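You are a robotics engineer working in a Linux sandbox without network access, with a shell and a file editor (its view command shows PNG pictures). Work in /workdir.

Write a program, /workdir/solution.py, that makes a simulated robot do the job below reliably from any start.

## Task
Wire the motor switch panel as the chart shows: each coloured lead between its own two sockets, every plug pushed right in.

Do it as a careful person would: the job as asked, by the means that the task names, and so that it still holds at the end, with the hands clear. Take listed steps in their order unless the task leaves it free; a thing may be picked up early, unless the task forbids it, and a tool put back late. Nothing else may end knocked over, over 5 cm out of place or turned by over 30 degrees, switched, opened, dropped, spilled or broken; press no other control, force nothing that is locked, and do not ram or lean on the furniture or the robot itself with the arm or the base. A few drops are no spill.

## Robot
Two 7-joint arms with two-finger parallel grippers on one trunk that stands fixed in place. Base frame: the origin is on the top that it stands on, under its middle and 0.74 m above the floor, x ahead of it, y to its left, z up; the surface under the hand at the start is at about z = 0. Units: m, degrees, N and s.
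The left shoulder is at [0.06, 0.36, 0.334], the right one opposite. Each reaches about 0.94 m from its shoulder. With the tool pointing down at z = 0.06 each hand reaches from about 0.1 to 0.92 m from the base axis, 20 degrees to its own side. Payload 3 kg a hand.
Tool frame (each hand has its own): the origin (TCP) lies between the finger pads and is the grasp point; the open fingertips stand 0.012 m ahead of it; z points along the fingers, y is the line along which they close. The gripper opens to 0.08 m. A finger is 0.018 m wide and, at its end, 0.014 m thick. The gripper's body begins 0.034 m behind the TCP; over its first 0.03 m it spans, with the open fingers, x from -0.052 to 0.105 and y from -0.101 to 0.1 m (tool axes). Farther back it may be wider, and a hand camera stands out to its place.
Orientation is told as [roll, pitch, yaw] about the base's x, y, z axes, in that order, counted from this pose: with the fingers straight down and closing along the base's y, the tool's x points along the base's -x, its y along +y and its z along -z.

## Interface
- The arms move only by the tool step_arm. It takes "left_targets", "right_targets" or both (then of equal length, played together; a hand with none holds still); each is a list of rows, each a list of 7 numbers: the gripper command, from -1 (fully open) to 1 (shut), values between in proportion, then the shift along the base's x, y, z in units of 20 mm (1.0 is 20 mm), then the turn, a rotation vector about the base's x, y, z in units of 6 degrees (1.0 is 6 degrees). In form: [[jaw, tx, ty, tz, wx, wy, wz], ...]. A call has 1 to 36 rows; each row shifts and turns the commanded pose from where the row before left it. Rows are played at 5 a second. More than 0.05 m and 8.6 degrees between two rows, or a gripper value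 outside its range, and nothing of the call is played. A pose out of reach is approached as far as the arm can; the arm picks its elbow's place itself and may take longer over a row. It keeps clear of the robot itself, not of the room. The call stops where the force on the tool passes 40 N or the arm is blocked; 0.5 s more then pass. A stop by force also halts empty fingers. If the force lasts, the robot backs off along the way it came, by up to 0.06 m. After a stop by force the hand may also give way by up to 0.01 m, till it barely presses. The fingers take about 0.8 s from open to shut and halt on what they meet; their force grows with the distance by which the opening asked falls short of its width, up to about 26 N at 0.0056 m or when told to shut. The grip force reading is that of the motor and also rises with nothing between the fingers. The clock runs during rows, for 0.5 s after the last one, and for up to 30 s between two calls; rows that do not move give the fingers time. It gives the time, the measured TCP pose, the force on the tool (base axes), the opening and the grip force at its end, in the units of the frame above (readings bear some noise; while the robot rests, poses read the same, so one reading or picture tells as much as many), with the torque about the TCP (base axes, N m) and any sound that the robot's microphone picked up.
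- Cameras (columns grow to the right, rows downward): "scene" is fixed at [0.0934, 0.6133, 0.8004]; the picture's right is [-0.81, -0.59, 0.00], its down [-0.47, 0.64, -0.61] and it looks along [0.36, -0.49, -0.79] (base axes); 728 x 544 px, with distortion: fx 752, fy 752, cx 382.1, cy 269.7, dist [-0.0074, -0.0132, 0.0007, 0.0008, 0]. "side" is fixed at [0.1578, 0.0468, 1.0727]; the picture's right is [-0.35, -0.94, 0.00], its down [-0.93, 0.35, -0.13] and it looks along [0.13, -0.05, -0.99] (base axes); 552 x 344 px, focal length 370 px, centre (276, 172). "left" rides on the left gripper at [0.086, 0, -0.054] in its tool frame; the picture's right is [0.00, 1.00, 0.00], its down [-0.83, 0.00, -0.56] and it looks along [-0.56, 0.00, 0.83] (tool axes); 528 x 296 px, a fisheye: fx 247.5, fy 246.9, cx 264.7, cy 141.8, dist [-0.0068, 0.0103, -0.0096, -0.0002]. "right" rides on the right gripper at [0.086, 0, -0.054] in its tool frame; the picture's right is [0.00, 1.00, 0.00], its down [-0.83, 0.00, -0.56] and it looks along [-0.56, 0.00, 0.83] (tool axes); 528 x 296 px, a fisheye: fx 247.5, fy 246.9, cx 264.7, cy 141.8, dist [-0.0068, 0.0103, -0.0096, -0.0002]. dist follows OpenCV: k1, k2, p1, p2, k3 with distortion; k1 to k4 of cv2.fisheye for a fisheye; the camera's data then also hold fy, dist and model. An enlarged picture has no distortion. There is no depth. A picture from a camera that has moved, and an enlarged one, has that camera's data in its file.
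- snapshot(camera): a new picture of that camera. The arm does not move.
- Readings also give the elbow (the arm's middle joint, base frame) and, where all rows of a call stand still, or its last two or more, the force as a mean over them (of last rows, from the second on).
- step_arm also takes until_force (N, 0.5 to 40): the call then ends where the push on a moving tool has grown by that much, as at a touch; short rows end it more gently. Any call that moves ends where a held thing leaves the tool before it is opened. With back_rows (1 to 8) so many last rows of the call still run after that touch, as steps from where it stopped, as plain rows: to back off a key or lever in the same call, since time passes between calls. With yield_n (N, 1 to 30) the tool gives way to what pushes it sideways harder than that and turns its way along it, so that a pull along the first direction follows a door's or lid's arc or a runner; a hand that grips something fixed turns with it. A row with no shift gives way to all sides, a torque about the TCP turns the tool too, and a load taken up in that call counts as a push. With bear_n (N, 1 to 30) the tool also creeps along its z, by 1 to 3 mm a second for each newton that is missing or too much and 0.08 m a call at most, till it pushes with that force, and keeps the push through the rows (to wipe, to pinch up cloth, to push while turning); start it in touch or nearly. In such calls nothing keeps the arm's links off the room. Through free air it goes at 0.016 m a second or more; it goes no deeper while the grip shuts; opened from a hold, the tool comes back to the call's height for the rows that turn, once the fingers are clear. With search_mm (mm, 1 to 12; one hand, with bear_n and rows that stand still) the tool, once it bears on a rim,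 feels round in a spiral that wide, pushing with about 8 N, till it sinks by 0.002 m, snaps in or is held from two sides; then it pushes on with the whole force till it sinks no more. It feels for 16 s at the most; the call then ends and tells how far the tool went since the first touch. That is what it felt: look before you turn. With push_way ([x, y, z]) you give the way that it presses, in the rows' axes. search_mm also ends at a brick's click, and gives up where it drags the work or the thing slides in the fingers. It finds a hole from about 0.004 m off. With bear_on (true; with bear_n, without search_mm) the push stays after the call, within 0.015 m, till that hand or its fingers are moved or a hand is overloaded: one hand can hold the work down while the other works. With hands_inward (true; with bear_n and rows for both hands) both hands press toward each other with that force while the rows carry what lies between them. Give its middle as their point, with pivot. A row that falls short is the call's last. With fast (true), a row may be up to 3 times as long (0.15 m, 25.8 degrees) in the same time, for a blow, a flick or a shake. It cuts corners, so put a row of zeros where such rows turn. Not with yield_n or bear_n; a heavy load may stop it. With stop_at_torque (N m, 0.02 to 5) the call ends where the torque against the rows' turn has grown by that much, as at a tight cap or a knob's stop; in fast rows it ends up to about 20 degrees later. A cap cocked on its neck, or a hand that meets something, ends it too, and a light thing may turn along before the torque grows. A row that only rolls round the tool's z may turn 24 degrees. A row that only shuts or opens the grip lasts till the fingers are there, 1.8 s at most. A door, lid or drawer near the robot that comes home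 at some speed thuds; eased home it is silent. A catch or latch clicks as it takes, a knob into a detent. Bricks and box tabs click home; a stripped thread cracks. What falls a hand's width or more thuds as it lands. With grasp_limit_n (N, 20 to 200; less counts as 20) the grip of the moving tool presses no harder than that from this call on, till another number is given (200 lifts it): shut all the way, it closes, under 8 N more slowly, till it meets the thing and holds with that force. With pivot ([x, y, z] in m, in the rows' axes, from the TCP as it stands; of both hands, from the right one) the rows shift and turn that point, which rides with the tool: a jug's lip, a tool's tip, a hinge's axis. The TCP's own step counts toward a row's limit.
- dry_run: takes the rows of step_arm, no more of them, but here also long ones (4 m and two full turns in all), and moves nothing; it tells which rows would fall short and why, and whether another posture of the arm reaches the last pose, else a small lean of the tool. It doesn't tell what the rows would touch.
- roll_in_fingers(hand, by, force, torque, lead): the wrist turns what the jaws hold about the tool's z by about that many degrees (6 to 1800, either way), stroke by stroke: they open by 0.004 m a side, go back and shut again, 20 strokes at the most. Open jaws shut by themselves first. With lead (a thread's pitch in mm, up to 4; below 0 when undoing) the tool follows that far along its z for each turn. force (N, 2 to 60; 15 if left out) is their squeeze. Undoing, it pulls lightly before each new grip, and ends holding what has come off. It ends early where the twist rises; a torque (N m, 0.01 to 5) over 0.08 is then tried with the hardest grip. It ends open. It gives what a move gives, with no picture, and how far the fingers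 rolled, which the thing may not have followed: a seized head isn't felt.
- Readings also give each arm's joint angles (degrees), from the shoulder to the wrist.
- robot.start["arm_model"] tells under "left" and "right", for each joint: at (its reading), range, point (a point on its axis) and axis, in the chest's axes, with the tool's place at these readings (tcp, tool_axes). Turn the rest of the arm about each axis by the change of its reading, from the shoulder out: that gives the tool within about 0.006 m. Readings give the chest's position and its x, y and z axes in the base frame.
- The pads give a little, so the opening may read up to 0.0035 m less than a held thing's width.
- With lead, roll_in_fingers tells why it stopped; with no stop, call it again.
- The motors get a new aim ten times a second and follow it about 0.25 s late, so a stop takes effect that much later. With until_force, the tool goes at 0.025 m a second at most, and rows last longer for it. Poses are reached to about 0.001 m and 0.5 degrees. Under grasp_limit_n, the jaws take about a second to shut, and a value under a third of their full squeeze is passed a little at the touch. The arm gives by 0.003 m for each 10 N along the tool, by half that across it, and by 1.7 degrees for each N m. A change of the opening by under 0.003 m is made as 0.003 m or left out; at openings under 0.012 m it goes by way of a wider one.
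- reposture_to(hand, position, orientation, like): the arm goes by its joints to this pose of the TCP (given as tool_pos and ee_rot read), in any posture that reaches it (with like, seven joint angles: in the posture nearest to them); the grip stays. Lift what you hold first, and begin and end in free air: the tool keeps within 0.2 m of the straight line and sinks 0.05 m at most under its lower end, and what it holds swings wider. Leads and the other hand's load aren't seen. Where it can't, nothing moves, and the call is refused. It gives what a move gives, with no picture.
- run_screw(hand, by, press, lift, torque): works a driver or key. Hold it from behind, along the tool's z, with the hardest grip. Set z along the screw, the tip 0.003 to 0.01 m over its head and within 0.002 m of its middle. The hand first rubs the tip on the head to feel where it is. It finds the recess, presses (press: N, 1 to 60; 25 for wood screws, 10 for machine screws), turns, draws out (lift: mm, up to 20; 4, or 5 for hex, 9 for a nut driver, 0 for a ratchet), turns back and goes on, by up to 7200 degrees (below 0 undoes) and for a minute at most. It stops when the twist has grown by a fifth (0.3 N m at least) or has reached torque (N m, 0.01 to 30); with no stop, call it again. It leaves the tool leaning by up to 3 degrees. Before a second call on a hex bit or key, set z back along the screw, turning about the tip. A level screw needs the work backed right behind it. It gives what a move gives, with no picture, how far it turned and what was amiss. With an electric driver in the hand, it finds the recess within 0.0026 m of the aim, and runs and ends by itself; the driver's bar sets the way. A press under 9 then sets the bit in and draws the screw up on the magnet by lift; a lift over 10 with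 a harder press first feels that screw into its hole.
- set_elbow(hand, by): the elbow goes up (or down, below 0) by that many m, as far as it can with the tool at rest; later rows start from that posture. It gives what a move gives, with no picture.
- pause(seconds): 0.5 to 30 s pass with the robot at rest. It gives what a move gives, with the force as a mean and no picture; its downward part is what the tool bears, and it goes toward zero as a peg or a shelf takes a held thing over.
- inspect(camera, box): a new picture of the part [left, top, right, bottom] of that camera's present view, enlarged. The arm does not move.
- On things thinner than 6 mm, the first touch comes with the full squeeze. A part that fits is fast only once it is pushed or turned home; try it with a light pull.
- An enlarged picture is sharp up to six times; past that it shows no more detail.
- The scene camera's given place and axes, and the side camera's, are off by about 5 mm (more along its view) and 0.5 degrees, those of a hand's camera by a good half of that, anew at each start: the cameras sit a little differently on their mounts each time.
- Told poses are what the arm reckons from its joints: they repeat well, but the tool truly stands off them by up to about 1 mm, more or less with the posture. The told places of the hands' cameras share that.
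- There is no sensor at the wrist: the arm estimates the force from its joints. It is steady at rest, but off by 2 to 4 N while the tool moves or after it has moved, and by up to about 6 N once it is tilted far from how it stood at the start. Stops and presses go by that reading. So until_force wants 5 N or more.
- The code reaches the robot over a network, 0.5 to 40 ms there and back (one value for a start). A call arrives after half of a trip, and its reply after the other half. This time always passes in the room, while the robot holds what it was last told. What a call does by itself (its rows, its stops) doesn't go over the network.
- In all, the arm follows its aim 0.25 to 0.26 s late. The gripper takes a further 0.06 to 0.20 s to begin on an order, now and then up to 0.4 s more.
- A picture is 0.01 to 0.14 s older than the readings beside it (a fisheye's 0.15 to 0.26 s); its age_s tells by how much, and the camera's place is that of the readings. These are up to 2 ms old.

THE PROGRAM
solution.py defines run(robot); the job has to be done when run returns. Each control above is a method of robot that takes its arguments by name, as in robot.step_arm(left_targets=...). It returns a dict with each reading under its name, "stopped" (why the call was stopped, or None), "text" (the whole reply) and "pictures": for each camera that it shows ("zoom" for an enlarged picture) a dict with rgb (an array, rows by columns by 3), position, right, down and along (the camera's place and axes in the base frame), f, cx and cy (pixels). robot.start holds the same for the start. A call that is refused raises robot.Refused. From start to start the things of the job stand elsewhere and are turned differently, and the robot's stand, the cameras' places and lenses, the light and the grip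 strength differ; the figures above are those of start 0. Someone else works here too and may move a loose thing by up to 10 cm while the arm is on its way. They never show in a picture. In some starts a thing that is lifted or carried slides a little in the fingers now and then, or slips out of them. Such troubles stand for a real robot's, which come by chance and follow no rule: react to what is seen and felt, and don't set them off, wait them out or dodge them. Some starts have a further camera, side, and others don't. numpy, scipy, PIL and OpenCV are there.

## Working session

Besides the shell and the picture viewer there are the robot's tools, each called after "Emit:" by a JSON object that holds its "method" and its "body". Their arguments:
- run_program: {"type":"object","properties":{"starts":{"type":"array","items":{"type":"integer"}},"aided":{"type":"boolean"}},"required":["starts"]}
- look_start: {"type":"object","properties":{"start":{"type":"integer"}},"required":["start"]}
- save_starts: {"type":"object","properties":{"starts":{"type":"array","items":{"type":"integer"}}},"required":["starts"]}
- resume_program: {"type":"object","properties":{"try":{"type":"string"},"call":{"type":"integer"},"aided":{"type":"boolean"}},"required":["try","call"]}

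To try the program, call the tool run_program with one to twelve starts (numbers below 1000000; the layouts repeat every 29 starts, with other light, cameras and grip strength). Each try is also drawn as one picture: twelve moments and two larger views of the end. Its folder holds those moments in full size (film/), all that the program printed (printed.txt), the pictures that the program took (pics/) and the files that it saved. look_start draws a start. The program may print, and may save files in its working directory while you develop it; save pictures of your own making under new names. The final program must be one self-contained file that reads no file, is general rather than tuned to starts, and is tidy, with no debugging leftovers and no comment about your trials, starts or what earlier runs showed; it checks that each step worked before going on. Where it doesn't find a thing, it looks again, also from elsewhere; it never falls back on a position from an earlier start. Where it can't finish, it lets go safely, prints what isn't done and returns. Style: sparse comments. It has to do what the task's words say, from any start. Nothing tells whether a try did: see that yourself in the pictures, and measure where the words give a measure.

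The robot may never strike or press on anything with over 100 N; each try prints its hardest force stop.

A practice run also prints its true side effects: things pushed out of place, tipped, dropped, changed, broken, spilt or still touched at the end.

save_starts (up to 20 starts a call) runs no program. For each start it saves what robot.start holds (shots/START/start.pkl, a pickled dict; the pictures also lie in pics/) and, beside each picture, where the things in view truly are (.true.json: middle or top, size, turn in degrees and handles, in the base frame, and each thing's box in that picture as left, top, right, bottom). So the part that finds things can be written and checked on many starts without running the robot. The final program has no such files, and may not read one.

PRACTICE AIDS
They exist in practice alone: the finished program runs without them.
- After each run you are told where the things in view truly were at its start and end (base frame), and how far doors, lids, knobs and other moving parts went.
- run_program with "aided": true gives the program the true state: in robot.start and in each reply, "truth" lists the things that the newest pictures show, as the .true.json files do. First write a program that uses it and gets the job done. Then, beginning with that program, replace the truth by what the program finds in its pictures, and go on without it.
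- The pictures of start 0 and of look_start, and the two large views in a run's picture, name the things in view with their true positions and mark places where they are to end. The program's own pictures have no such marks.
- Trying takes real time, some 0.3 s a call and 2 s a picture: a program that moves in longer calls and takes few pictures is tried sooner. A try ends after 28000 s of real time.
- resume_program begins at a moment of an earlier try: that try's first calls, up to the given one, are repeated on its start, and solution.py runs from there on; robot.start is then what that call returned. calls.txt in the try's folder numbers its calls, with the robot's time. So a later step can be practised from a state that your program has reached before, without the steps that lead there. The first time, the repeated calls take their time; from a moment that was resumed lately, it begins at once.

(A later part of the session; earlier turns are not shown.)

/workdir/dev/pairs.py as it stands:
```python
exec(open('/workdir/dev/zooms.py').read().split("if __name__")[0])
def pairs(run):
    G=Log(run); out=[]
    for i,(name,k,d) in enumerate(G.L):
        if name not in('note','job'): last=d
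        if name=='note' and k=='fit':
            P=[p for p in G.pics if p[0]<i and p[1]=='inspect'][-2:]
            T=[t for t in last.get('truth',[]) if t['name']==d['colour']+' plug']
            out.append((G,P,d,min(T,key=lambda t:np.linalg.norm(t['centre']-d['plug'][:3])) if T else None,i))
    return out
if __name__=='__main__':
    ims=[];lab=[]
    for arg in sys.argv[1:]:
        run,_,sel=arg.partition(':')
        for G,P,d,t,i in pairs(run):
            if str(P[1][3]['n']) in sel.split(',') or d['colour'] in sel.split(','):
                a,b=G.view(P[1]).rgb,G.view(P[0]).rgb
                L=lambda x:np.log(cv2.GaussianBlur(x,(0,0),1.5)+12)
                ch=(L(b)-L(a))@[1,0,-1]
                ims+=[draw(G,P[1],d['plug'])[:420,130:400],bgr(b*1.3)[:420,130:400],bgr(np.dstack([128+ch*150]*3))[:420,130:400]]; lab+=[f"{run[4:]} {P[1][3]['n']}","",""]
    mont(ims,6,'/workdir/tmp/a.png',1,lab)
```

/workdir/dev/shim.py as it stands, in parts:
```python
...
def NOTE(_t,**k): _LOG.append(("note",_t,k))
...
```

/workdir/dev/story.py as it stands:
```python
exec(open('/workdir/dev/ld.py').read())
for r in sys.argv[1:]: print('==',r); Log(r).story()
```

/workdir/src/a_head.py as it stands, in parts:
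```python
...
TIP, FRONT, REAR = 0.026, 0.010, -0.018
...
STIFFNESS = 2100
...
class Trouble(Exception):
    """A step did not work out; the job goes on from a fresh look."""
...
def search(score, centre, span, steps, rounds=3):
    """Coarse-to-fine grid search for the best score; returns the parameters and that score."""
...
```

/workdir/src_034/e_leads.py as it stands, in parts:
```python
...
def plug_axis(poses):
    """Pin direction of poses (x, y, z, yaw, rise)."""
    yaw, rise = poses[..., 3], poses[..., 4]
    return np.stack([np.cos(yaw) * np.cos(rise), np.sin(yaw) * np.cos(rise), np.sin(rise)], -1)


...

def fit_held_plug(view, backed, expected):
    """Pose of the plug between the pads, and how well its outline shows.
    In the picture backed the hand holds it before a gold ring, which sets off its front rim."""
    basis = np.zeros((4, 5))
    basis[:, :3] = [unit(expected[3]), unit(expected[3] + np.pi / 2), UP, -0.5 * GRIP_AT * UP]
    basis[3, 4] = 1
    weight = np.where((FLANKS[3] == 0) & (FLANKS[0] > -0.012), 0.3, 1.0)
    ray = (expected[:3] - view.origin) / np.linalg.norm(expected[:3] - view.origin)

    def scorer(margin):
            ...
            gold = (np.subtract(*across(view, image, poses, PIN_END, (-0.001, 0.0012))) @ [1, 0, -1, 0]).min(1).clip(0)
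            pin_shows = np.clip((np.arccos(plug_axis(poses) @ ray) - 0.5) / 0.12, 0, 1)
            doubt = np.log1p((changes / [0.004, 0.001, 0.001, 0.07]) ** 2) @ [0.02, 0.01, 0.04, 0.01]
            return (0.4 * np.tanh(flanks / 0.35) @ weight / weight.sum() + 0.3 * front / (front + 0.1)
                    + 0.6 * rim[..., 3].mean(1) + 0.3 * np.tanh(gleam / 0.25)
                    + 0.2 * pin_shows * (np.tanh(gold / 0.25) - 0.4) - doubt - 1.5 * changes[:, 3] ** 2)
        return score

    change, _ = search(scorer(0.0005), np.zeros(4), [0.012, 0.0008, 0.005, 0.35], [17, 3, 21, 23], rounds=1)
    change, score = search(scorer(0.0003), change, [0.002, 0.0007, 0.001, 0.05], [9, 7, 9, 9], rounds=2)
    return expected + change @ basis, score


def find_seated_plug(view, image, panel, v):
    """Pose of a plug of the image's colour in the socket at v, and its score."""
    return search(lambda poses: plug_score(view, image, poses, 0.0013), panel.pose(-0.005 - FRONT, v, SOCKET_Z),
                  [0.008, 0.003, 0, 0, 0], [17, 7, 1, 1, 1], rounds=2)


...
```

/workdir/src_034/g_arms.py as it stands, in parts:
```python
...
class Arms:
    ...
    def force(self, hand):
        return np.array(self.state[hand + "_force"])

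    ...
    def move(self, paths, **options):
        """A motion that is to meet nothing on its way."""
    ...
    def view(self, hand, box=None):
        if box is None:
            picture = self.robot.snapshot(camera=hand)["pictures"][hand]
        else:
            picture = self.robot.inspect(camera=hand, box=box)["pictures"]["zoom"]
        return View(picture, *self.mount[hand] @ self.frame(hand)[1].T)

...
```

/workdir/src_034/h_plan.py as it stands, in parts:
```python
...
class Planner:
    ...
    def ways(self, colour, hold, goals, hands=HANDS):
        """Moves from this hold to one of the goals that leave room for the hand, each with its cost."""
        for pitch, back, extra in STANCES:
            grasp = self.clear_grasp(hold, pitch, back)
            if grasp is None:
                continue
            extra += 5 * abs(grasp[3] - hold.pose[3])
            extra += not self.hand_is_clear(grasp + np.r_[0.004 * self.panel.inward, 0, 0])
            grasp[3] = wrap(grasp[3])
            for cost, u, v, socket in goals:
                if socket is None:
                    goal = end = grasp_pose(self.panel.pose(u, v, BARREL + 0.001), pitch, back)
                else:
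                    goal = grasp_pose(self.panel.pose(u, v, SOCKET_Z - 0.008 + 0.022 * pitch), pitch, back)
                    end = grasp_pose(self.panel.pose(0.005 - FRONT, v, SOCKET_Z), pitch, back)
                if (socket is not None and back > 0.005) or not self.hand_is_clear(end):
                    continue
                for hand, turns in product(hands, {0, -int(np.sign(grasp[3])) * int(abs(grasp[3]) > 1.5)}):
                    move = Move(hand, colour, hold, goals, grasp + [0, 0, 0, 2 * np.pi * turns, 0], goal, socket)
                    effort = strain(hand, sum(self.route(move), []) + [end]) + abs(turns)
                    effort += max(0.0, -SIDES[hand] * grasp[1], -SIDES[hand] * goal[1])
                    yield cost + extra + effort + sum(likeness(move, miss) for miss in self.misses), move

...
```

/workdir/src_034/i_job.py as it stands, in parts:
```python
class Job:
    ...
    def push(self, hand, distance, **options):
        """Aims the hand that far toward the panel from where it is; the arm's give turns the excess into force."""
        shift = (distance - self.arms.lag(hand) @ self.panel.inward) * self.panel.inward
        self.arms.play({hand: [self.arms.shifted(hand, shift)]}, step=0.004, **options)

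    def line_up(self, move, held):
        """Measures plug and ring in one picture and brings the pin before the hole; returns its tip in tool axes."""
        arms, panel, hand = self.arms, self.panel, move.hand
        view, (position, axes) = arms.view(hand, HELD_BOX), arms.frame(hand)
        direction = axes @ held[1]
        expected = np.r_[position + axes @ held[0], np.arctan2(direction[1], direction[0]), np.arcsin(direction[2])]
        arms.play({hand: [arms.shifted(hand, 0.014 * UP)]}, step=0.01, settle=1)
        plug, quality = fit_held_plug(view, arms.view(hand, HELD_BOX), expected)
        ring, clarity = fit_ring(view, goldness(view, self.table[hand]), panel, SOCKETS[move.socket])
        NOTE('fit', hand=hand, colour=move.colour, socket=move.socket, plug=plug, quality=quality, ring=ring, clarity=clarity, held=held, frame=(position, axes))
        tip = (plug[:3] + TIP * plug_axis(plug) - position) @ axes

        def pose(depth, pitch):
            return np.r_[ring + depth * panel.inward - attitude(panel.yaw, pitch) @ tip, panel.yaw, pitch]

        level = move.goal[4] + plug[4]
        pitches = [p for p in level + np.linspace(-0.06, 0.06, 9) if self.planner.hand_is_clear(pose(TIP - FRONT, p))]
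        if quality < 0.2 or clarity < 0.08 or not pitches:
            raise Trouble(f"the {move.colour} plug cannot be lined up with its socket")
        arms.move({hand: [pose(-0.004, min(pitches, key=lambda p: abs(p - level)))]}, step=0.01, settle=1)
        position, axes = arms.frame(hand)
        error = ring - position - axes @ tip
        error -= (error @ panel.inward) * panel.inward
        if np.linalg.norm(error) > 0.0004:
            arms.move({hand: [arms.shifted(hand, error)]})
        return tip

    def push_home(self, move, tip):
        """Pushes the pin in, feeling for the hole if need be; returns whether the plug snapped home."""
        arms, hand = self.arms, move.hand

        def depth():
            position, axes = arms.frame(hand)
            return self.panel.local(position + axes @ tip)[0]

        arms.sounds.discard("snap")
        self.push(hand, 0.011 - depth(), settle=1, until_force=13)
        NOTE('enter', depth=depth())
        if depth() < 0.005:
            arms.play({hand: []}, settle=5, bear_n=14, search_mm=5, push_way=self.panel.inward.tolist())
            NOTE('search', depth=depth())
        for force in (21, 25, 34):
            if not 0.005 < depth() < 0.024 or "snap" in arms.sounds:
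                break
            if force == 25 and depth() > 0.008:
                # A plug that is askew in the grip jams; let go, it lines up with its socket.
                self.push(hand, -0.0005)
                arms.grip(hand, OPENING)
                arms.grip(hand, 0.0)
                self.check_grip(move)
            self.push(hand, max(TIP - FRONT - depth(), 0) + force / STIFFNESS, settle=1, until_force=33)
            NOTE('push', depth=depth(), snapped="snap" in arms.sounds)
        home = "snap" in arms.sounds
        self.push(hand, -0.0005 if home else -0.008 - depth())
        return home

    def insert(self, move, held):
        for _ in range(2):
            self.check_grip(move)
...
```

```bash
cd /workdir; cat dev/t_pairfit.py; cat dev/t_enter.py; cat dev/shim.py
```

```text
exec(open("/workdir/dev/pairs.py").read().rsplit("if __name__",1)[0])
import os
runs=[r for r in sorted(os.listdir('/workdir/runs')) if r[:3] in sys.argv[1].split(',')]
WS=eval(sys.argv[2]); R={w:[] for w in WS}
for run in runs:
    seen=Counter()
    for G,P,d,t,i in pairs(run):
        seen[d['colour']]+=1
        if seen[d['colour']]>4: continue
        if run[:3]=='028': backed,view=G.view(P[0]),G.view(P[1])
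        else: view,backed=G.view(P[0]),G.view(P[1])
        pos,ax=d['frame']; dirn=ax@d['held'][1]; exp=np.r_[pos+ax@d['held'][0],np.arctan2(dirn[1],dirn[0]),np.arcsin(dirn[2])]
        # the hand at the snap tells where the tip was in the tool
        h=d['hand']; snap=None
        for nm,k,e in G.L[i+1:]:
            if nm=='note' and k in('fit','plan'): break
            if nm=='step_arm' and 'snap' in str(e.get('heard')): snap=True
            elif nm=='step_arm' and snap is True: snap=G.frame(e,h)
        out=[]
        for w in WS:
            plug,q=fit_held_plug(view,backed,exp); tip=(plug[:3]+TIP*plug_axis(plug)-pos)@ax
            e=np.full(3,np.nan)
            if t is not None:
                rise=np.radians(t['tilt']-90)*(1 if abs(wrap(np.radians(t['yaw']+90)))<1 else -1)
                e=np.r_[(plug[:3]-t['centre'])[[0,2]]*1000,np.degrees(plug[4]-rise)]
            s=(snap[0]+snap[1]@tip-d['ring']-0.016*G.panel.inward)*1000 if isinstance(snap,tuple) else np.full(3,np.nan)
            out.append((e,s,q,np.degrees(plug[4]))); R[w].append(np.r_[e,s])
        if any(abs(o[3]-out[0][3])>1 or abs(o[0][2])>2.5 for o in out): print(run,P[1][3]['n'],d['colour'],d['socket'],' | '.join(f"rise {o[3]:.1f} err {o[0].round(1)} snap {o[1][[0,2]].round(1)} q{o[2]:.2f}" for o in out))
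for w in WS:
    a=np.array(R[w]); print(w,len(a),'rms',np.sqrt(np.nanmean(a**2,0)).round(2),'sd',np.nanstd(a,0).round(2),'max',np.nanmax(abs(a),0).round(1))
exec(open('/workdir/dev/ld.py').read())
import os
runs=[r for r in sorted(os.listdir('/workdir/runs')) if any(r.startswith(p) for p in sys.argv[1:]) and os.path.exists(f'/workdir/runs/{r}/log.pkl')]
tot=Counter(); bad=Counter(); L=[]
for r in runs:
    G=Log(r); fit=None
    for name,k,d in G.L:
        if name not in('note','job'): last=d
        if name=='note' and k=='fit': fit=(last['n'],d)
        if name=='note' and k=='enter' and fit:
            n,f=fit; key=(f['colour'],f['socket']); tot[key]+=1
            if d['depth']<0.005: bad[key]+=1; L.append(f"{r}:{n} {key} rise {np.degrees(f['plug'][4]):.1f} q {f['quality']:.2f} depth {d['depth']*1000:.1f}")
            fit=None
for k in sorted(tot): print(k,bad[k],'/',tot[k])
print('\n'.join(L))


# ---- dev shim
import pickle as _pk, time as _tm, traceback as _tb
_LOG=[]
def NOTE(_t,**k): _LOG.append(("note",_t,k))
class _Proxy:
    def __init__(s,r): s._r=r; s.start=r.start; s.Refused=r.Refused; s.n=0; s.t=0
    def __getattr__(s,name):
        f=getattr(s._r,name)
        def g(**k):
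            r=f(**k); s.n+=1; d=dict(r); d['n']=s.n
            if 'pictures' in d:
                d['pictures']={c:{**{a:b for a,b in p.items() if a!='rgb'},'jpg':cv2.imencode('.jpg',p['rgb'],[cv2.IMWRITE_JPEG_QUALITY,97])[1]} for c,p in d['pictures'].items()}
            _LOG.append((name,k,d)); return r
        return g
_run=run
_init=Job.__init__
def _keep(s,r): _init(s,r); globals()['_JOB']=s
Job.__init__=_keep
def run(robot):
    try: _run(_Proxy(robot))
    except Exception: print(_tb.format_exc()[-1500:])
    j=_JOB; _LOG.append(('job',0,dict(mount=j.arms.mount,panel=j.panel and (*j.panel.origin[:2],j.panel.yaw),table=j.table,filled=j.planner and j.planner.filled,wiring=j.planner and j.planner.wiring)))
    _pk.dump(_LOG,open('log.pkl','wb'))
```

```bash
cd /workdir; cat > dev/t_wide.py <<'E'
exec(open("/workdir/dev/pairs.py").read().rsplit("if __name__",1)[0])
import os,inspect as _i
src=open('/workdir/src/e_leads.py').read()
body=src[src.index('def fit_held_plug'):src.index('def find_seated_plug')]
exec(body.replace('fit_held_plug','fit_wide').replace('np.zeros(4), [0.012, 0.0008, 0.005, 0.35], [17, 3, 21, 23]','[-0.0045, 0, 0, 0], [0.0195, 0.0008, 0.005, 0.35], [27, 3, 21, 23]'))
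runs=[r for r in sorted(os.listdir('/workdir/runs')) if r[:3] in sys.argv[1].split(',')]
n=0
for run in runs:
    seen=Counter()
    for G,P,d,t,i in pairs(run):
        seen[d['colour']]+=1
        if seen[d['colour']]>4: continue
        if run[:3]=='028': backed,view=G.view(P[0]),G.view(P[1])
        else: view,backed=G.view(P[0]),G.view(P[1])
        pos,ax=d['frame']; dirn=ax@d['held'][1]; exp=np.r_[pos+ax@d['held'][0],np.arctan2(dirn[1],dirn[0]),np.arcsin(dirn[2])]
        a,qa=fit_held_plug(view,backed,exp); b,qb=fit_wide(view,backed,exp); n+=1
        if np.abs(a-b).max()>1e-4 or qa<0.55: print(run,P[1][3]['n'],d['colour'],'old',((a-exp)[:3]*1000).round(1),round(np.degrees(a[4]),1),f'{qa:.2f}','new',((b-exp)[:3]*1000).round(1),round(np.degrees(b[4]),1),f'{qb:.2f}','true dx',t and round((t['centre'][0]-exp[0])*1000,1),flush=True)
print(n)
E
time python3 dev/t_wide.py 033,028
```

```text
033_start66 240 black old [-8.  -0.  -0.3] -1.9 0.43 new [-18.3  -0.8   0. ] 4.2 0.49 true dx -20.8
198
real	3m5.547s
user	3m4.350s
sys	0m1.340s
```

```bash
cd /workdir; python3 - <<'E'
def sub(p,a,b):
    s=open(p).read(); assert s.count(a)==1,(p,a); open(p,'w').write(s.replace(a,b))
sub('src/e_leads.py','''    change, _ = search(scorer(0.0005), np.zeros(4), [0.012, 0.0008, 0.005, 0.35], [17, 3, 21, 23], rounds=1)
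''','''    change, _ = search(scorer(0.0005), [-0.0045, 0, 0, 0], [0.0195, 0.0008, 0.005, 0.35], [27, 3, 21, 23], rounds=1)
''')
sub('src/i_job.py','''        tip = (plug[:3] + TIP * plug_axis(plug) - position) @ axes
''','''        tip = (plug[:3] + TIP * plug_axis(plug) - position) @ axes
        if -tip[0] < 0.022:
            raise Trouble(f"the {move.colour} plug is held too near its pin")
''')
sub('src/i_job.py','''        home = "snap" in arms.sounds
''','''        home = "snap" in arms.sounds
        if home and -arms.force(hand) @ self.panel.inward < 14:
            # The snap comes just short of the bottom.
            self.push(hand, 18 / STIFFNESS, settle=1, until_force=25)
            NOTE('firm', depth=depth(), force=arms.force(hand))
''')
sub('src/h_plan.py','''            extra += 5 * abs(grasp[3] - hold.pose[3])
''','''            skew = abs(grasp[3] - hold.pose[3])
            extra += 5 * skew + 12 * max(0.0, skew - 0.5)
''')
E
bash dev/build.sh
```

```text
1445 solution.py
```

Emit:
{"method": "run_program", "body": {"starts": [112,116,118,121,53,66], "aided": true}}

```text
start 112: the program ran to its end; ended at 594 s after 385 calls; force stops 0; side effects: none; picture: runs/039_start112/film.png
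truly, at the start (base frame, m): yellow link lead middle [0.173, 0.109, 0.003]; yellow plug middle [0.258, 0.12, 0.006], turned -98.0 degrees; yellow plug middle [0.251, 0.075, 0.006], turned -98.0 degrees; green link lead middle [0.294, 0.051, 0.003]; green plug middle [0.378, 0.076, 0.006], turned -97.0 degrees; green plug middle [0.373, 0.03, 0.006], turned -97.0 degrees; blue link lead middle [0.233, -0.175, 0.003]; blue plug middle [0.317, -0.053, 0.006], turned -82.0 degrees; blue plug middle [0.35, -0.265, 0.006], turned -81.0 degrees; red link lead middle [0.196, -0.173, 0.006]; red plug middle [0.283, -0.181, 0.006], turned -110.0 degrees; red plug middle [0.262, -0.225, 0.006], turned -110.0 degrees; black link lead middle [0.257, -0.374, 0.003]; black plug middle [0.341, -0.392, 0.006], turned -118.0 degrees; black plug middle [0.32, -0.433, 0.006], turned -118.0 degrees; white link lead middle [0.365, 0.257, 0.003]
truly, at the end (base frame, m): yellow link lead middle [0.341, -0.154, 0.032]; yellow plug middle [0.42, -0.122, 0.05], turned -90.0 degrees; yellow plug middle [0.42, -0.186, 0.05], turned -90.0 degrees; green link lead middle [0.384, -0.328, 0.039]; green plug middle [0.42, -0.402, 0.05], turned -90.0 degrees; green plug middle [0.42, -0.3, 0.05], turned -89.0 degrees; blue link lead middle [0.342, -0.07, 0.028]; blue plug middle [0.42, 0.082, 0.05], turned -90.0 degrees; blue plug middle [0.42, -0.224, 0.05], turned -90.0 degrees; red link lead middle [0.353, 0.068, 0.036]; red plug middle [0.42, 0.018, 0.05], turned -90.0 degrees; red plug middle [0.42, 0.12, 0.05], turned -89.0 degrees; black link lead middle [0.344, -0.312, 0.032]; black plug middle [0.42, -0.262, 0.05], turned -90.0 degrees; black plug middle [0.42, -0.364, 0.05], turned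 -90.0 degrees; white link lead middle [0.34, -0.052, 0.034]
All six leads are wired and every plug is right in.

start 116: the program ran to its end; ended at 479 s after 331 calls; force stops 0; side effects: none; picture: runs/039_start116/film.png
truly, at the start (base frame, m): yellow link lead middle [0.267, 0.234, 0.003]; yellow plug middle [0.35, 0.254, 0.006], turned -92.0 degrees; yellow plug middle [0.348, 0.208, 0.006], turned -92.0 degrees; green link lead middle [0.247, 0.145, 0.003]; green plug middle [0.332, 0.151, 0.006], turned -102.0 degrees; green plug middle [0.323, 0.106, 0.006], turned -101.0 degrees; blue link lead middle [0.26, -0.023, 0.003]; blue plug middle [0.379, 0.068, 0.006], turned -99.0 degrees; blue plug middle [0.345, -0.145, 0.006], turned -99.0 degrees; red link lead middle [0.246, -0.251, 0.003]; red plug middle [0.32, -0.208, 0.006], turned -75.0 degrees; red plug middle [0.332, -0.252, 0.006], turned -75.0 degrees; black link lead middle [0.299, -0.327, 0.003]; black plug middle [0.385, -0.325, 0.006], turned -103.0 degrees; black plug middle [0.374, -0.369, 0.006], turned -103.0 degrees; white link lead middle [0.304, 0.38, 0.003]
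truly, at the end (base frame, m): yellow link lead middle [0.34, -0.054, 0.034]; yellow plug middle [0.42, -0.022, 0.05], turned -90.0 degrees; yellow plug middle [0.42, -0.086, 0.05], turned -90.0 degrees; green link lead middle [0.352, -0.25, 0.036]; green plug middle [0.42, -0.302, 0.05], turned -90.0 degrees; green plug middle [0.42, -0.2, 0.05], turned -89.0 degrees; blue link lead middle [0.342, 0.03, 0.028]; blue plug middle [0.42, 0.182, 0.05], turned -90.0 degrees; blue plug middle [0.42, -0.124, 0.05], turned -90.0 degrees; red link lead middle [0.353, 0.168, 0.038]; red plug middle [0.42, 0.118, 0.05], turned -91.0 degrees; red plug middle [0.42, 0.22, 0.05], turned -90.0 degrees; black link lead middle [0.342, -0.212, 0.036]; black plug middle [0.42, -0.162, 0.05], turned -90.0 degrees; black plug middle [0.42, -0.264, 0.05], turned -90.0 degrees; white link lead middle [0.34, 0.048, 0.035]
All six leads are wired and every plug is right in.

start 118: the program ran to its end; ended at 536 s after 356 calls; force stops 0; side effects: none; picture: runs/039_start118/film.png
truly, at the start (base frame, m): yellow link lead middle [0.229, 0.11, 0.003]; yellow plug middle [0.31, 0.14, 0.006], turned -85.0 degrees; yellow plug middle [0.314, 0.094, 0.006], turned -85.0 degrees; green link lead middle [0.288, 0.048, 0.003]; green plug middle [0.373, 0.061, 0.006], turned -96.0 degrees; green plug middle [0.367, 0.015, 0.006], turned -96.0 degrees; blue link lead middle [0.242, -0.149, 0.003]; blue plug middle [0.331, -0.03, 0.006], turned -83.0 degrees; blue plug middle [0.358, -0.243, 0.006], turned -83.0 degrees; red link lead middle [0.245, -0.327, 0.003]; red plug middle [0.329, -0.31, 0.006], turned -94.0 degrees; red plug middle [0.325, -0.356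, 0.006], turned -94.0 degrees; black link lead middle [0.219, -0.408, 0.003]; black plug middle [0.304, -0.393, 0.006], turned -95.0 degrees; black plug middle [0.3, -0.438, 0.006], turned -95.0 degrees; white link lead middle [0.392, 0.273, 0.003]
truly, at the end (base frame, m): yellow link lead middle [0.341, -0.156, 0.032]; yellow plug middle [0.42, -0.122, 0.05], turned -90.0 degrees; yellow plug middle [0.42, -0.186, 0.05], turned -90.0 degrees; green link lead middle [0.353, -0.348, 0.034]; green plug middle [0.42, -0.402, 0.05], turned -90.0 degrees; green plug middle [0.42, -0.3, 0.05], turned -89.0 degrees; blue link lead middle [0.342, -0.071, 0.028]; blue plug middle [0.42, 0.082, 0.05], turned -90.0 degrees; blue plug middle [0.42, -0.224, 0.05], turned -90.0 degrees; red link lead middle [0.353, 0.067, 0.038]; red plug middle [0.42, 0.018, 0.05], turned -91.0 degrees; red plug middle [0.42, 0.12, 0.05], turned -90.0 degrees; black link lead middle [0.342, -0.312, 0.034]; black plug middle [0.42, -0.262, 0.05], turned -90.0 degrees; black plug middle [0.42, -0.364, 0.05], turned -90.0 degrees; white link lead middle [0.341, -0.055, 0.032]
All six leads are wired and every plug is right in.

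start 121: the program ran to its end; ended at 468 s after 324 calls; force stops 0; side effects: none; picture: runs/039_start121/film.png
truly, at the start (base frame, m): yellow link lead middle [0.222, 0.203, 0.003]; yellow plug middle [0.304, 0.227, 0.006], turned -89.0 degrees; yellow plug middle [0.305, 0.181, 0.006], turned -89.0 degrees; green link lead middle [0.202, 0.053, 0.003]; green plug middle [0.283, 0.08, 0.006], turned -86.0 degrees; green plug middle [0.286, 0.034, 0.006], turned -86.0 degrees; blue link lead middle [0.272, -0.044, 0.003]; blue plug middle [0.386, 0.051, 0.006], turned -97.0 degrees; blue plug middle [0.361, -0.163, 0.006], turned -97.0 degrees; red link lead middle [0.249, -0.244, 0.003]; red plug middle [0.326, -0.207, 0.006], turned -81.0 degrees; red plug middle [0.334, -0.253, 0.006], turned -81.0 degrees; black link lead middle [0.265, -0.343, 0.003]; black plug middle [0.343, -0.309, 0.006], turned -82.0 degrees; black plug middle [0.35, -0.355, 0.006], turned -82.0 degrees; white link lead middle [0.245, 0.341, 0.003]
truly, at the end (base frame, m): yellow link lead middle [0.34, -0.055, 0.034]; yellow plug middle [0.42, -0.022, 0.05], turned -90.0 degrees; yellow plug middle [0.42, -0.086, 0.05], turned -90.0 degrees; green link lead middle [0.353, -0.249, 0.037]; green plug middle [0.42, -0.302, 0.05], turned -90.0 degrees; green plug middle [0.42, -0.2, 0.05], turned -90.0 degrees; blue link lead middle [0.341, 0.03, 0.028]; blue plug middle [0.42, 0.182, 0.05], turned -90.0 degrees; blue plug middle [0.42, -0.124, 0.05], turned -90.0 degrees; red link lead middle [0.353, 0.167, 0.039]; red plug middle [0.42, 0.118, 0.05], turned -90.0 degrees; red plug middle [0.42, 0.22, 0.05], turned -90.0 degrees; black link lead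 middle [0.342, -0.212, 0.035]; black plug middle [0.42, -0.162, 0.05], turned -90.0 degrees; black plug middle [0.42, -0.264, 0.05], turned -90.0 degrees; white link lead middle [0.34, 0.048, 0.036]
All six leads are wired and every plug is right in.

start 53: the program ran to its end; ended at 492 s after 334 calls; force stops 1, the hardest at 40 N; side effects: none; picture: runs/039_start53/film.png
truly, at the start (base frame, m): yellow link lead middle [0.215, 0.132, 0.003]; yellow plug middle [0.3, 0.121, 0.006], turned -113.0 degrees; yellow plug middle [0.282, 0.079, 0.006], turned -113.0 degrees; green link lead middle [0.303, 0.062, 0.003]; green plug middle [0.382, 0.102, 0.006], turned -99.0 degrees; green plug middle [0.375, 0.057, 0.006], turned -99.0 degrees; blue link lead middle [0.24, -0.139, 0.003]; blue plug middle [0.351, -0.041, 0.006], turned -95.0 degrees; blue plug middle [0.332, -0.255, 0.006], turned -95.0 degrees; red link lead middle [0.293, -0.303, 0.003]; red plug middle [0.378, -0.299, 0.006], turned -103.0 degrees; red plug middle [0.368, -0.343, 0.006], turned -103.0 degrees; black link lead middle [0.228, -0.432, 0.003]; black plug middle [0.313, -0.418, 0.006], turned -96.0 degrees; black plug middle [0.308, -0.464, 0.006], turned -96.0 degrees; white link lead middle [0.342, 0.222, 0.003]
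truly, at the end (base frame, m): yellow link lead middle [0.342, -0.156, 0.031]; yellow plug middle [0.42, -0.122, 0.05], turned -90.0 degrees; yellow plug middle [0.42, -0.186, 0.05], turned -90.0 degrees; green link lead middle [0.351, -0.345, 0.045]; green plug middle [0.42, -0.402, 0.05], turned -91.0 degrees; green plug middle [0.42, -0.3, 0.05], turned -90.0 degrees; blue link lead middle [0.342, -0.07, 0.028]; blue plug middle [0.42, 0.082, 0.05], turned -90.0 degrees; blue plug middle [0.42, -0.224, 0.05], turned -90.0 degrees; red link lead middle [0.353, 0.067, 0.038]; red plug middle [0.42, 0.018, 0.05], turned -91.0 degrees; red plug middle [0.42, 0.12, 0.05], turned -90.0 degrees; black link lead middle [0.343, -0.312, 0.034]; black plug middle [0.42, -0.262, 0.05], turned -90.0 degrees; black plug middle [0.42, -0.364, 0.05], turned -90.0 degrees; white link lead middle [0.34, -0.051, 0.035]
Trying again: the red lead is not between the pads
All six leads are wired and every plug is right in.

start 66: the program ran to its end; ended at 475 s after 324 calls; force stops 0; side effects: none; picture: runs/039_start66/film.png
truly, at the start (base frame, m): yellow link lead middle [0.203, 0.155, 0.003]; yellow plug middle [0.284, 0.181, 0.006], turned -87.0 degrees; yellow plug middle [0.286, 0.138, 0.006], turned -85.0 degrees; green link lead middle [0.288, 0.104, 0.003]; green plug middle [0.365, 0.141, 0.006], turned -79.0 degrees; green plug middle [0.373, 0.096, 0.006], turned -80.0 degrees; blue link lead middle [0.227, -0.053, 0.003]; blue plug middle [0.303, 0.075, 0.006], turned -77.0 degrees; blue plug middle [0.351, -0.134, 0.006], turned -77.0 degrees; red link lead middle [0.284, -0.24, 0.005]; red plug middle [0.356, -0.191, 0.006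], turned -68.0 degrees; red plug middle [0.366, -0.23, 0.006], turned -68.0 degrees; black link lead middle [0.29, -0.296, 0.004]; black plug middle [0.368, -0.329, 0.006], turned -125.0 degrees; black plug middle [0.348, -0.356, 0.006], turned -120.0 degrees; white link lead middle [0.347, 0.326, 0.003]
truly, at the end (base frame, m): yellow link lead middle [0.342, -0.056, 0.031]; yellow plug middle [0.42, -0.022, 0.05], turned -90.0 degrees; yellow plug middle [0.42, -0.086, 0.05], turned -90.0 degrees; green link lead middle [0.352, -0.249, 0.038]; green plug middle [0.42, -0.302, 0.05], turned -90.0 degrees; green plug middle [0.42, -0.2, 0.05], turned -89.0 degrees; blue link lead middle [0.341, 0.03, 0.029]; blue plug middle [0.42, 0.182, 0.05], turned -90.0 degrees; blue plug middle [0.42, -0.124, 0.05], turned -90.0 degrees; red link lead middle [0.353, 0.168, 0.038]; red plug middle [0.42, 0.118, 0.05], turned -90.0 degrees; red plug middle [0.42, 0.22, 0.05], turned -90.0 degrees; black link lead middle [0.342, -0.213, 0.039]; black plug middle [0.42, -0.264, 0.05], turned 90.0 degrees; black plug middle [0.42, -0.162, 0.05], turned 90.0 degrees; white link lead middle [0.34, 0.047, 0.033]
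All six leads are wired and every plug is right in.
```

```bash
cd /workdir; python3 dev/story.py 039_start112 039_start118 039_start53 039_start116 039_start121 039_start66 | cut -c1-200 | grep -v "fit d="
```

```text
== 039_start112
#15 t=19 red park left plug [-166.  -86.] -20 hand -20 0.0 goal [ 71. 500.] side 1 cost 5.2
#31 t=54 yellow park right plug [-173.  260.] -8 hand -8 0.0 goal [  11. -530.] side -1 cost 4.7
#48 t=90 green park right plug [-53. 216.] -7 hand -7 0.0 goal [  11. -410.] side -1 cost 14.4
#65 t=123 blue -> 7 left plug [ -78. -124.] 9 hand 9 0.0 goal  side 1 cost 1.3
#86 t=148 blue -> 1 left plug [-113.   89.] 4 hand 4 0.0 goal  side -1 cost 0.4
#107 t=177 yellow -> 6 right plug [  -7. -590.] -9 hand -9 0.0 goal  side 1 cost 1.3
#132 t=220 yellow -> 5 left plug [-42.  24.] 14 hand 2 -0.25 goal  side -1 cost 1.9
#153 t=250 white park right plug [ 19. 394.] 14 hand -9 -0.3 goal [-121.  410.] side 1 cost 12.9
#169 t=284 white -> 4 right plug [-100.  410.] 6 hand 6 0.0 goal  side 1 cost 0.8
#191 t=320 white -> 3 left plug [-53. 124.] 29 hand 0 0.0 goal  side -1 cost 2.6
#212 t=347 black -> 8 right plug [ -88. -251.] -28 hand -28 0.2 goal  side -1 cost 3.2
#235 t=383 black -> 10 left plug [ -43. -197.] -27 hand -4 -0.25 goal  side 1 cost 5.2
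#256 t=411 red -> 0 left plug [ 78. 499.] 5 hand 5 0.0 goal  side 1 cost 2.3
#279 t=447 red -> 2 right plug [-60. 352.] 33 hand 4 0.0 goal  side -1 cost 2.8
     # 290 STOP/heard stopped in row 5 (right hand): it sank and bears again, or is held from two sides; the com None
       search 10.4  F [-1.9, 0.5, 1.0] w 0.0101
#301 t=478 green -> 11 right plug [  16. -409.] -10 hand -10 -0.25 goal  side -1 cost 8.1
#325 t=520 green park right plug [-160. -409.] -108 hand -108 0.55 goal [ -92. -331.] side 1 cost 18.6
#340 t=544 green park right plug [ -92. -334.] -1 hand -1 0.2 goal [ -97. -331.] side 1 cost 15.7
#354 t=564 green -> 9 right plug [ -91. -332.] 1 hand 1 -0.25 goal  side 1 cost 16.5
== 039_start118
#15 t=20 yellow park right plug [-119.  280.] 5 hand 5 0.0 goal [  11. -530.] side -1 cost 4.8
#32 t=55 green park right plug [-57. 202.] -6 hand -6 0.0 goal [-109.  500.] side -1 cost 15.6
#48 t=88 blue -> 7 left plug [ -71. -102.] 7 hand 7 0.0 goal  side 1 cost 0.7
#69 t=112 blue -> 1 left plug [-97. 112.] 6 hand 6 0.0 goal  side -1 cost 0.4
#90 t=139 yellow -> 6 right plug [  -6. -593.] -15 hand -15 0.0 goal  side 1 cost 1.4
#113 t=177 yellow -> 5 left plug [-41.  21.] 7 hand 1 -0.25 goal  side -1 cost 1.4
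#134 t=203 white park left plug [ 46. 438.] -1 hand -1 0.0 goal [ 71. 620.] side -1 cost 9.7
#150 t=236 white -> 4 left plug [ 61. 570.] -3 hand -3 0.0 goal  side 1 cost 0.8
     # 164 firm {'depth': np.float64(0.016520504352221865), 'force': array([-10.6,   4. ,   5.7])}
#175 t=276 white park left plug [-24.  98.] -9 hand -9 -0.42 goal [-94. 127.] side -1 cost 14.2
#190 t=299 white -> 3 left plug [-69. 141.] 38 hand 20 -0.25 goal  side -1 cost 4.9
#211 t=327 red -> 0 left plug [-103. -215.] -5 hand -5 0.0 goal  side 1 cost 4.1
#234 t=364 red -> 2 right plug [-43. 332.] 24 hand 1 -0.25 goal  side -1 cost 3.7
#255 t=392 black -> 8 right plug [-126. -251.] -5 hand -5 0.2 goal  side -1 cost 8.5
     # 269 STOP/heard stopped in row 5 (right hand): it sank and bears again, or is held from two sides; the com None
       search 12.2  F [-1.6, -2.4, 1.4] w 0.0106
#280 t=432 black -> 10 left plug [ -37. -189.] -22 hand 1 -0.25 goal  side 1 cost 5.3
#301 t=461 green -> 11 right plug [-102.  501.] -5 hand -5 -0.25 goal  side -1 cost 8.4
#325 t=507 green -> 9 right plug [ -47. -340.] -26 hand -9 -0.25 goal  side 1 cost 9.1
== 039_start53
#15 t=20 yellow park right plug [-128.  263.] -23 hand -23 0.0 goal [  11. -530.] side -1 cost 4.7
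#32 t=55 green park right plug [-47. 243.] -11 hand 1 0.0 goal [  11. -410.] side -1 cost 15.0
#48 t=88 blue -> 7 left plug [ -98. -114.] -5 hand -5 0.0 goal  side 1 cost 1.1
#69 t=112 blue -> 1 left plug [-77. 101.] -6 hand -6 0.0 goal  side -1 cost 0.4
#90 t=139 yellow -> 6 right plug [  -5. -585.] -6 hand -6 0.0 goal  side 1 cost 1.4
#115 t=184 yellow -> 5 left plug [-46.  20.] 9 hand 3 -0.25 goal  side -1 cost 1.4
#136 t=212 white -> 4 right plug [ -5. 392.] 35 hand -11 0.0 goal  side 1 cost 8.4
#159 t=248 white -> 3 left plug [-42. 127.] 19 hand 1 -0.25 goal  side -1 cost 3.2
#180 t=276 red -> 0 left plug [ -61. -202.] -14 hand -14 0.0 goal  side 1 cost 3.8
     # 183 STOP/heard stopped in row 1 (left hand): the force on the tool passed its limit at 40 N (the readings None
     # 183 trouble {'text': 'the red lead is not between the pads'}
#192 t=292 red -> 0 right plug [ -61. -201.] -13 hand -13 0.0 goal  side 1 cost 9.2
#215 t=331 red -> 2 right plug [-41. 335.] 24 hand 1 -0.25 goal  side -1 cost 3.7
#236 t=361 black -> 8 right plug [-117. -277.] -6 hand -6 0.2 goal  side -1 cost 4.6
#258 t=396 black -> 10 left plug [ -44. -198.] -28 hand -5 -0.25 goal  side 1 cost 5.4
#279 t=423 green -> 11 right plug [  18. -411.] -8 hand -8 -0.25 goal  side -1 cost 7.9
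#303 t=464 green -> 9 right plug [ -23. -345.] -30 hand 4 -0.32 goal  side 1 cost 14.8
== 039_start116
#15 t=18 yellow park right plug [-81. 249.] -2 hand -2 0.0 goal [  71. -590.] side 1 cost 2.3
#32 t=52 green park left plug [-97. 192.] -12 hand -12 0.2 goal [ 73. 620.] side -1 cost 10.4
#48 t=84 blue -> 7 left plug [ -82. -104.] -8 hand -8 0.0 goal  side 1 cost 0.7
#69 t=109 blue -> 1 right plug [-51. 109.] -9 hand -9 -0.13 goal  side -1 cost 0.6
       push 14.0 False F [-21.7, -3.7, 3.4] w 0.0105
       push 16.0 False F [-21.5, -4.7, 0.6] w 0.0105
#95 t=145 yellow -> 6 right plug [  77. -592.] 6 hand 6 0.0 goal  side 1 cost 0.6
#119 t=187 yellow -> 5 left plug [-48.  37.] 24 hand 1 -0.13 goal  side -1 cost 3.0
#140 t=215 white -> 4 right plug [-59. 369.] -22 hand -22 0.0 goal  side 1 cost 1.7
#163 t=251 white -> 3 right plug [-37. 121.] 13 hand 1 -0.25 goal  side -1 cost 3.3
#183 t=278 red -> 0 left plug [ -95. -211.] 15 hand 15 0.0 goal  side 1 cost 3.1
#206 t=316 red -> 2 right plug [-43. 334.] 23 hand 6 -0.25 goal  side -1 cost 3.6
#227 t=345 black -> 8 left plug [ -43. -283.] -13 hand -13 -0.25 goal  side -1 cost 2.4
#250 t=380 black -> 10 left plug [ -32. -184.] -17 hand 1 -0.25 goal  side 1 cost 4.6
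#272 t=408 green -> 11 left plug [ 81. 622.] -6 hand -6 -0.25 goal  side -1 cost 5.4
       push 17.6 False F [-18.3, 9.0, 2.1] w 0.0105
#300 t=454 green -> 9 left plug [ -45. -340.] -25 hand -8 -0.25 goal  side 1 cost 5.5
== 039_start121
#15 t=18 yellow park right plug [-124.  222.] 1 hand 1 0.0 goal [  71. -590.] side 1 cost 2.2
#32 t=52 green park left plug [-145.  121.] 3 hand 3 0.0 goal [ 71. 620.] side -1 cost 15.4
#49 t=86 blue -> 7 left plug [ -67. -121.] -6 hand -6 0.0 goal  side 1 cost 1.1
#70 t=112 blue -> 1 right plug [-34.  91.] -7 hand -1 -0.25 goal  side -1 cost 3.1
#91 t=140 yellow -> 6 right plug [  79. -590.] 7 hand 7 0.0 goal  side 1 cost 0.6
#115 t=183 yellow -> 5 left plug [-36.  20.] 10 hand -1 -0.25 goal  side -1 cost 3.8
#136 t=211 white -> 4 right plug [-103.  358.] 0 hand 0 0.0 goal  side 1 cost 1.4
#159 t=247 white -> 3 right plug [-41. 132.] 20 hand 3 -0.25 goal  side -1 cost 2.7
#180 t=274 red -> 0 left plug [ -95. -212.] 9 hand 9 0.0 goal  side 1 cost 3.1
#203 t=311 red -> 2 right plug [-55. 356.] 36 hand 7 -0.25 goal  side -1 cost 3.6
#224 t=340 black -> 8 left plug [ -85. -268.] 8 hand 8 -0.13 goal  side -1 cost 0.9
#247 t=374 black -> 10 left plug [ -45. -197.] -25 hand -8 -0.25 goal  side 1 cost 3.6
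#268 t=401 green -> 11 left plug [ 79. 620.] -8 hand -8 -0.25 goal  side -1 cost 5.3
#292 t=442 green -> 9 left plug [ -45. -338.] -25 hand -8 -0.25 goal  side 1 cost 5.3
== 039_start66
#15 t=18 yellow park right plug [-144.  222.] 3 hand 3 0.0 goal [  71. -530.] side -1 cost 4.5
#32 t=52 green park left plug [-64. 182.] 11 hand 11 0.0 goal [ 71. 620.] side -1 cost 9.8
#48 t=84 blue -> 7 left plug [-78. -94.] 13 hand 13 0.0 goal  side 1 cost 0.4
#69 t=109 blue -> 1 right plug [-126.  117.] 13 hand 13 0.0 goal  side -1 cost 0.2
#90 t=138 yellow -> 6 right plug [  58. -586.] -6 hand -6 0.0 goal  side 1 cost 0.6
#113 t=175 yellow -> 5 left plug [-36.  19.] 11 hand -1 -0.25 goal  side -1 cost 2.7
#134 t=204 white -> 4 right plug [  4. 356.] 8 hand -9 -0.25 goal  side 1 cost 5.2
#157 t=240 white -> 3 right plug [-64. 134.] 34 hand 11 0.0 goal  side -1 cost 2.1
#178 t=268 red -> 0 left plug [ -63. -189.] 22 hand 22 0.0 goal  side 1 cost 4.1
#201 t=305 red -> 2 right plug [-35. 325.] 17 hand -1 -0.25 goal  side -1 cost 3.6
#222 t=334 black -> 10 left plug [ -67. -298.] -39 hand -21 -0.25 goal  side 1 cost 10.0
#246 t=372 black -> 8 left plug [ -36. -161.] 22 hand -1 -0.25 goal  side -1 cost 4.0
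#267 t=399 green -> 11 left plug [ 81. 619.] -7 hand -7 -0.25 goal  side -1 cost 5.4
#294 t=451 green -> 9 left plug [ -44. -338.] -22 hand -5 -0.25 goal  side 1 cost 4.7
```

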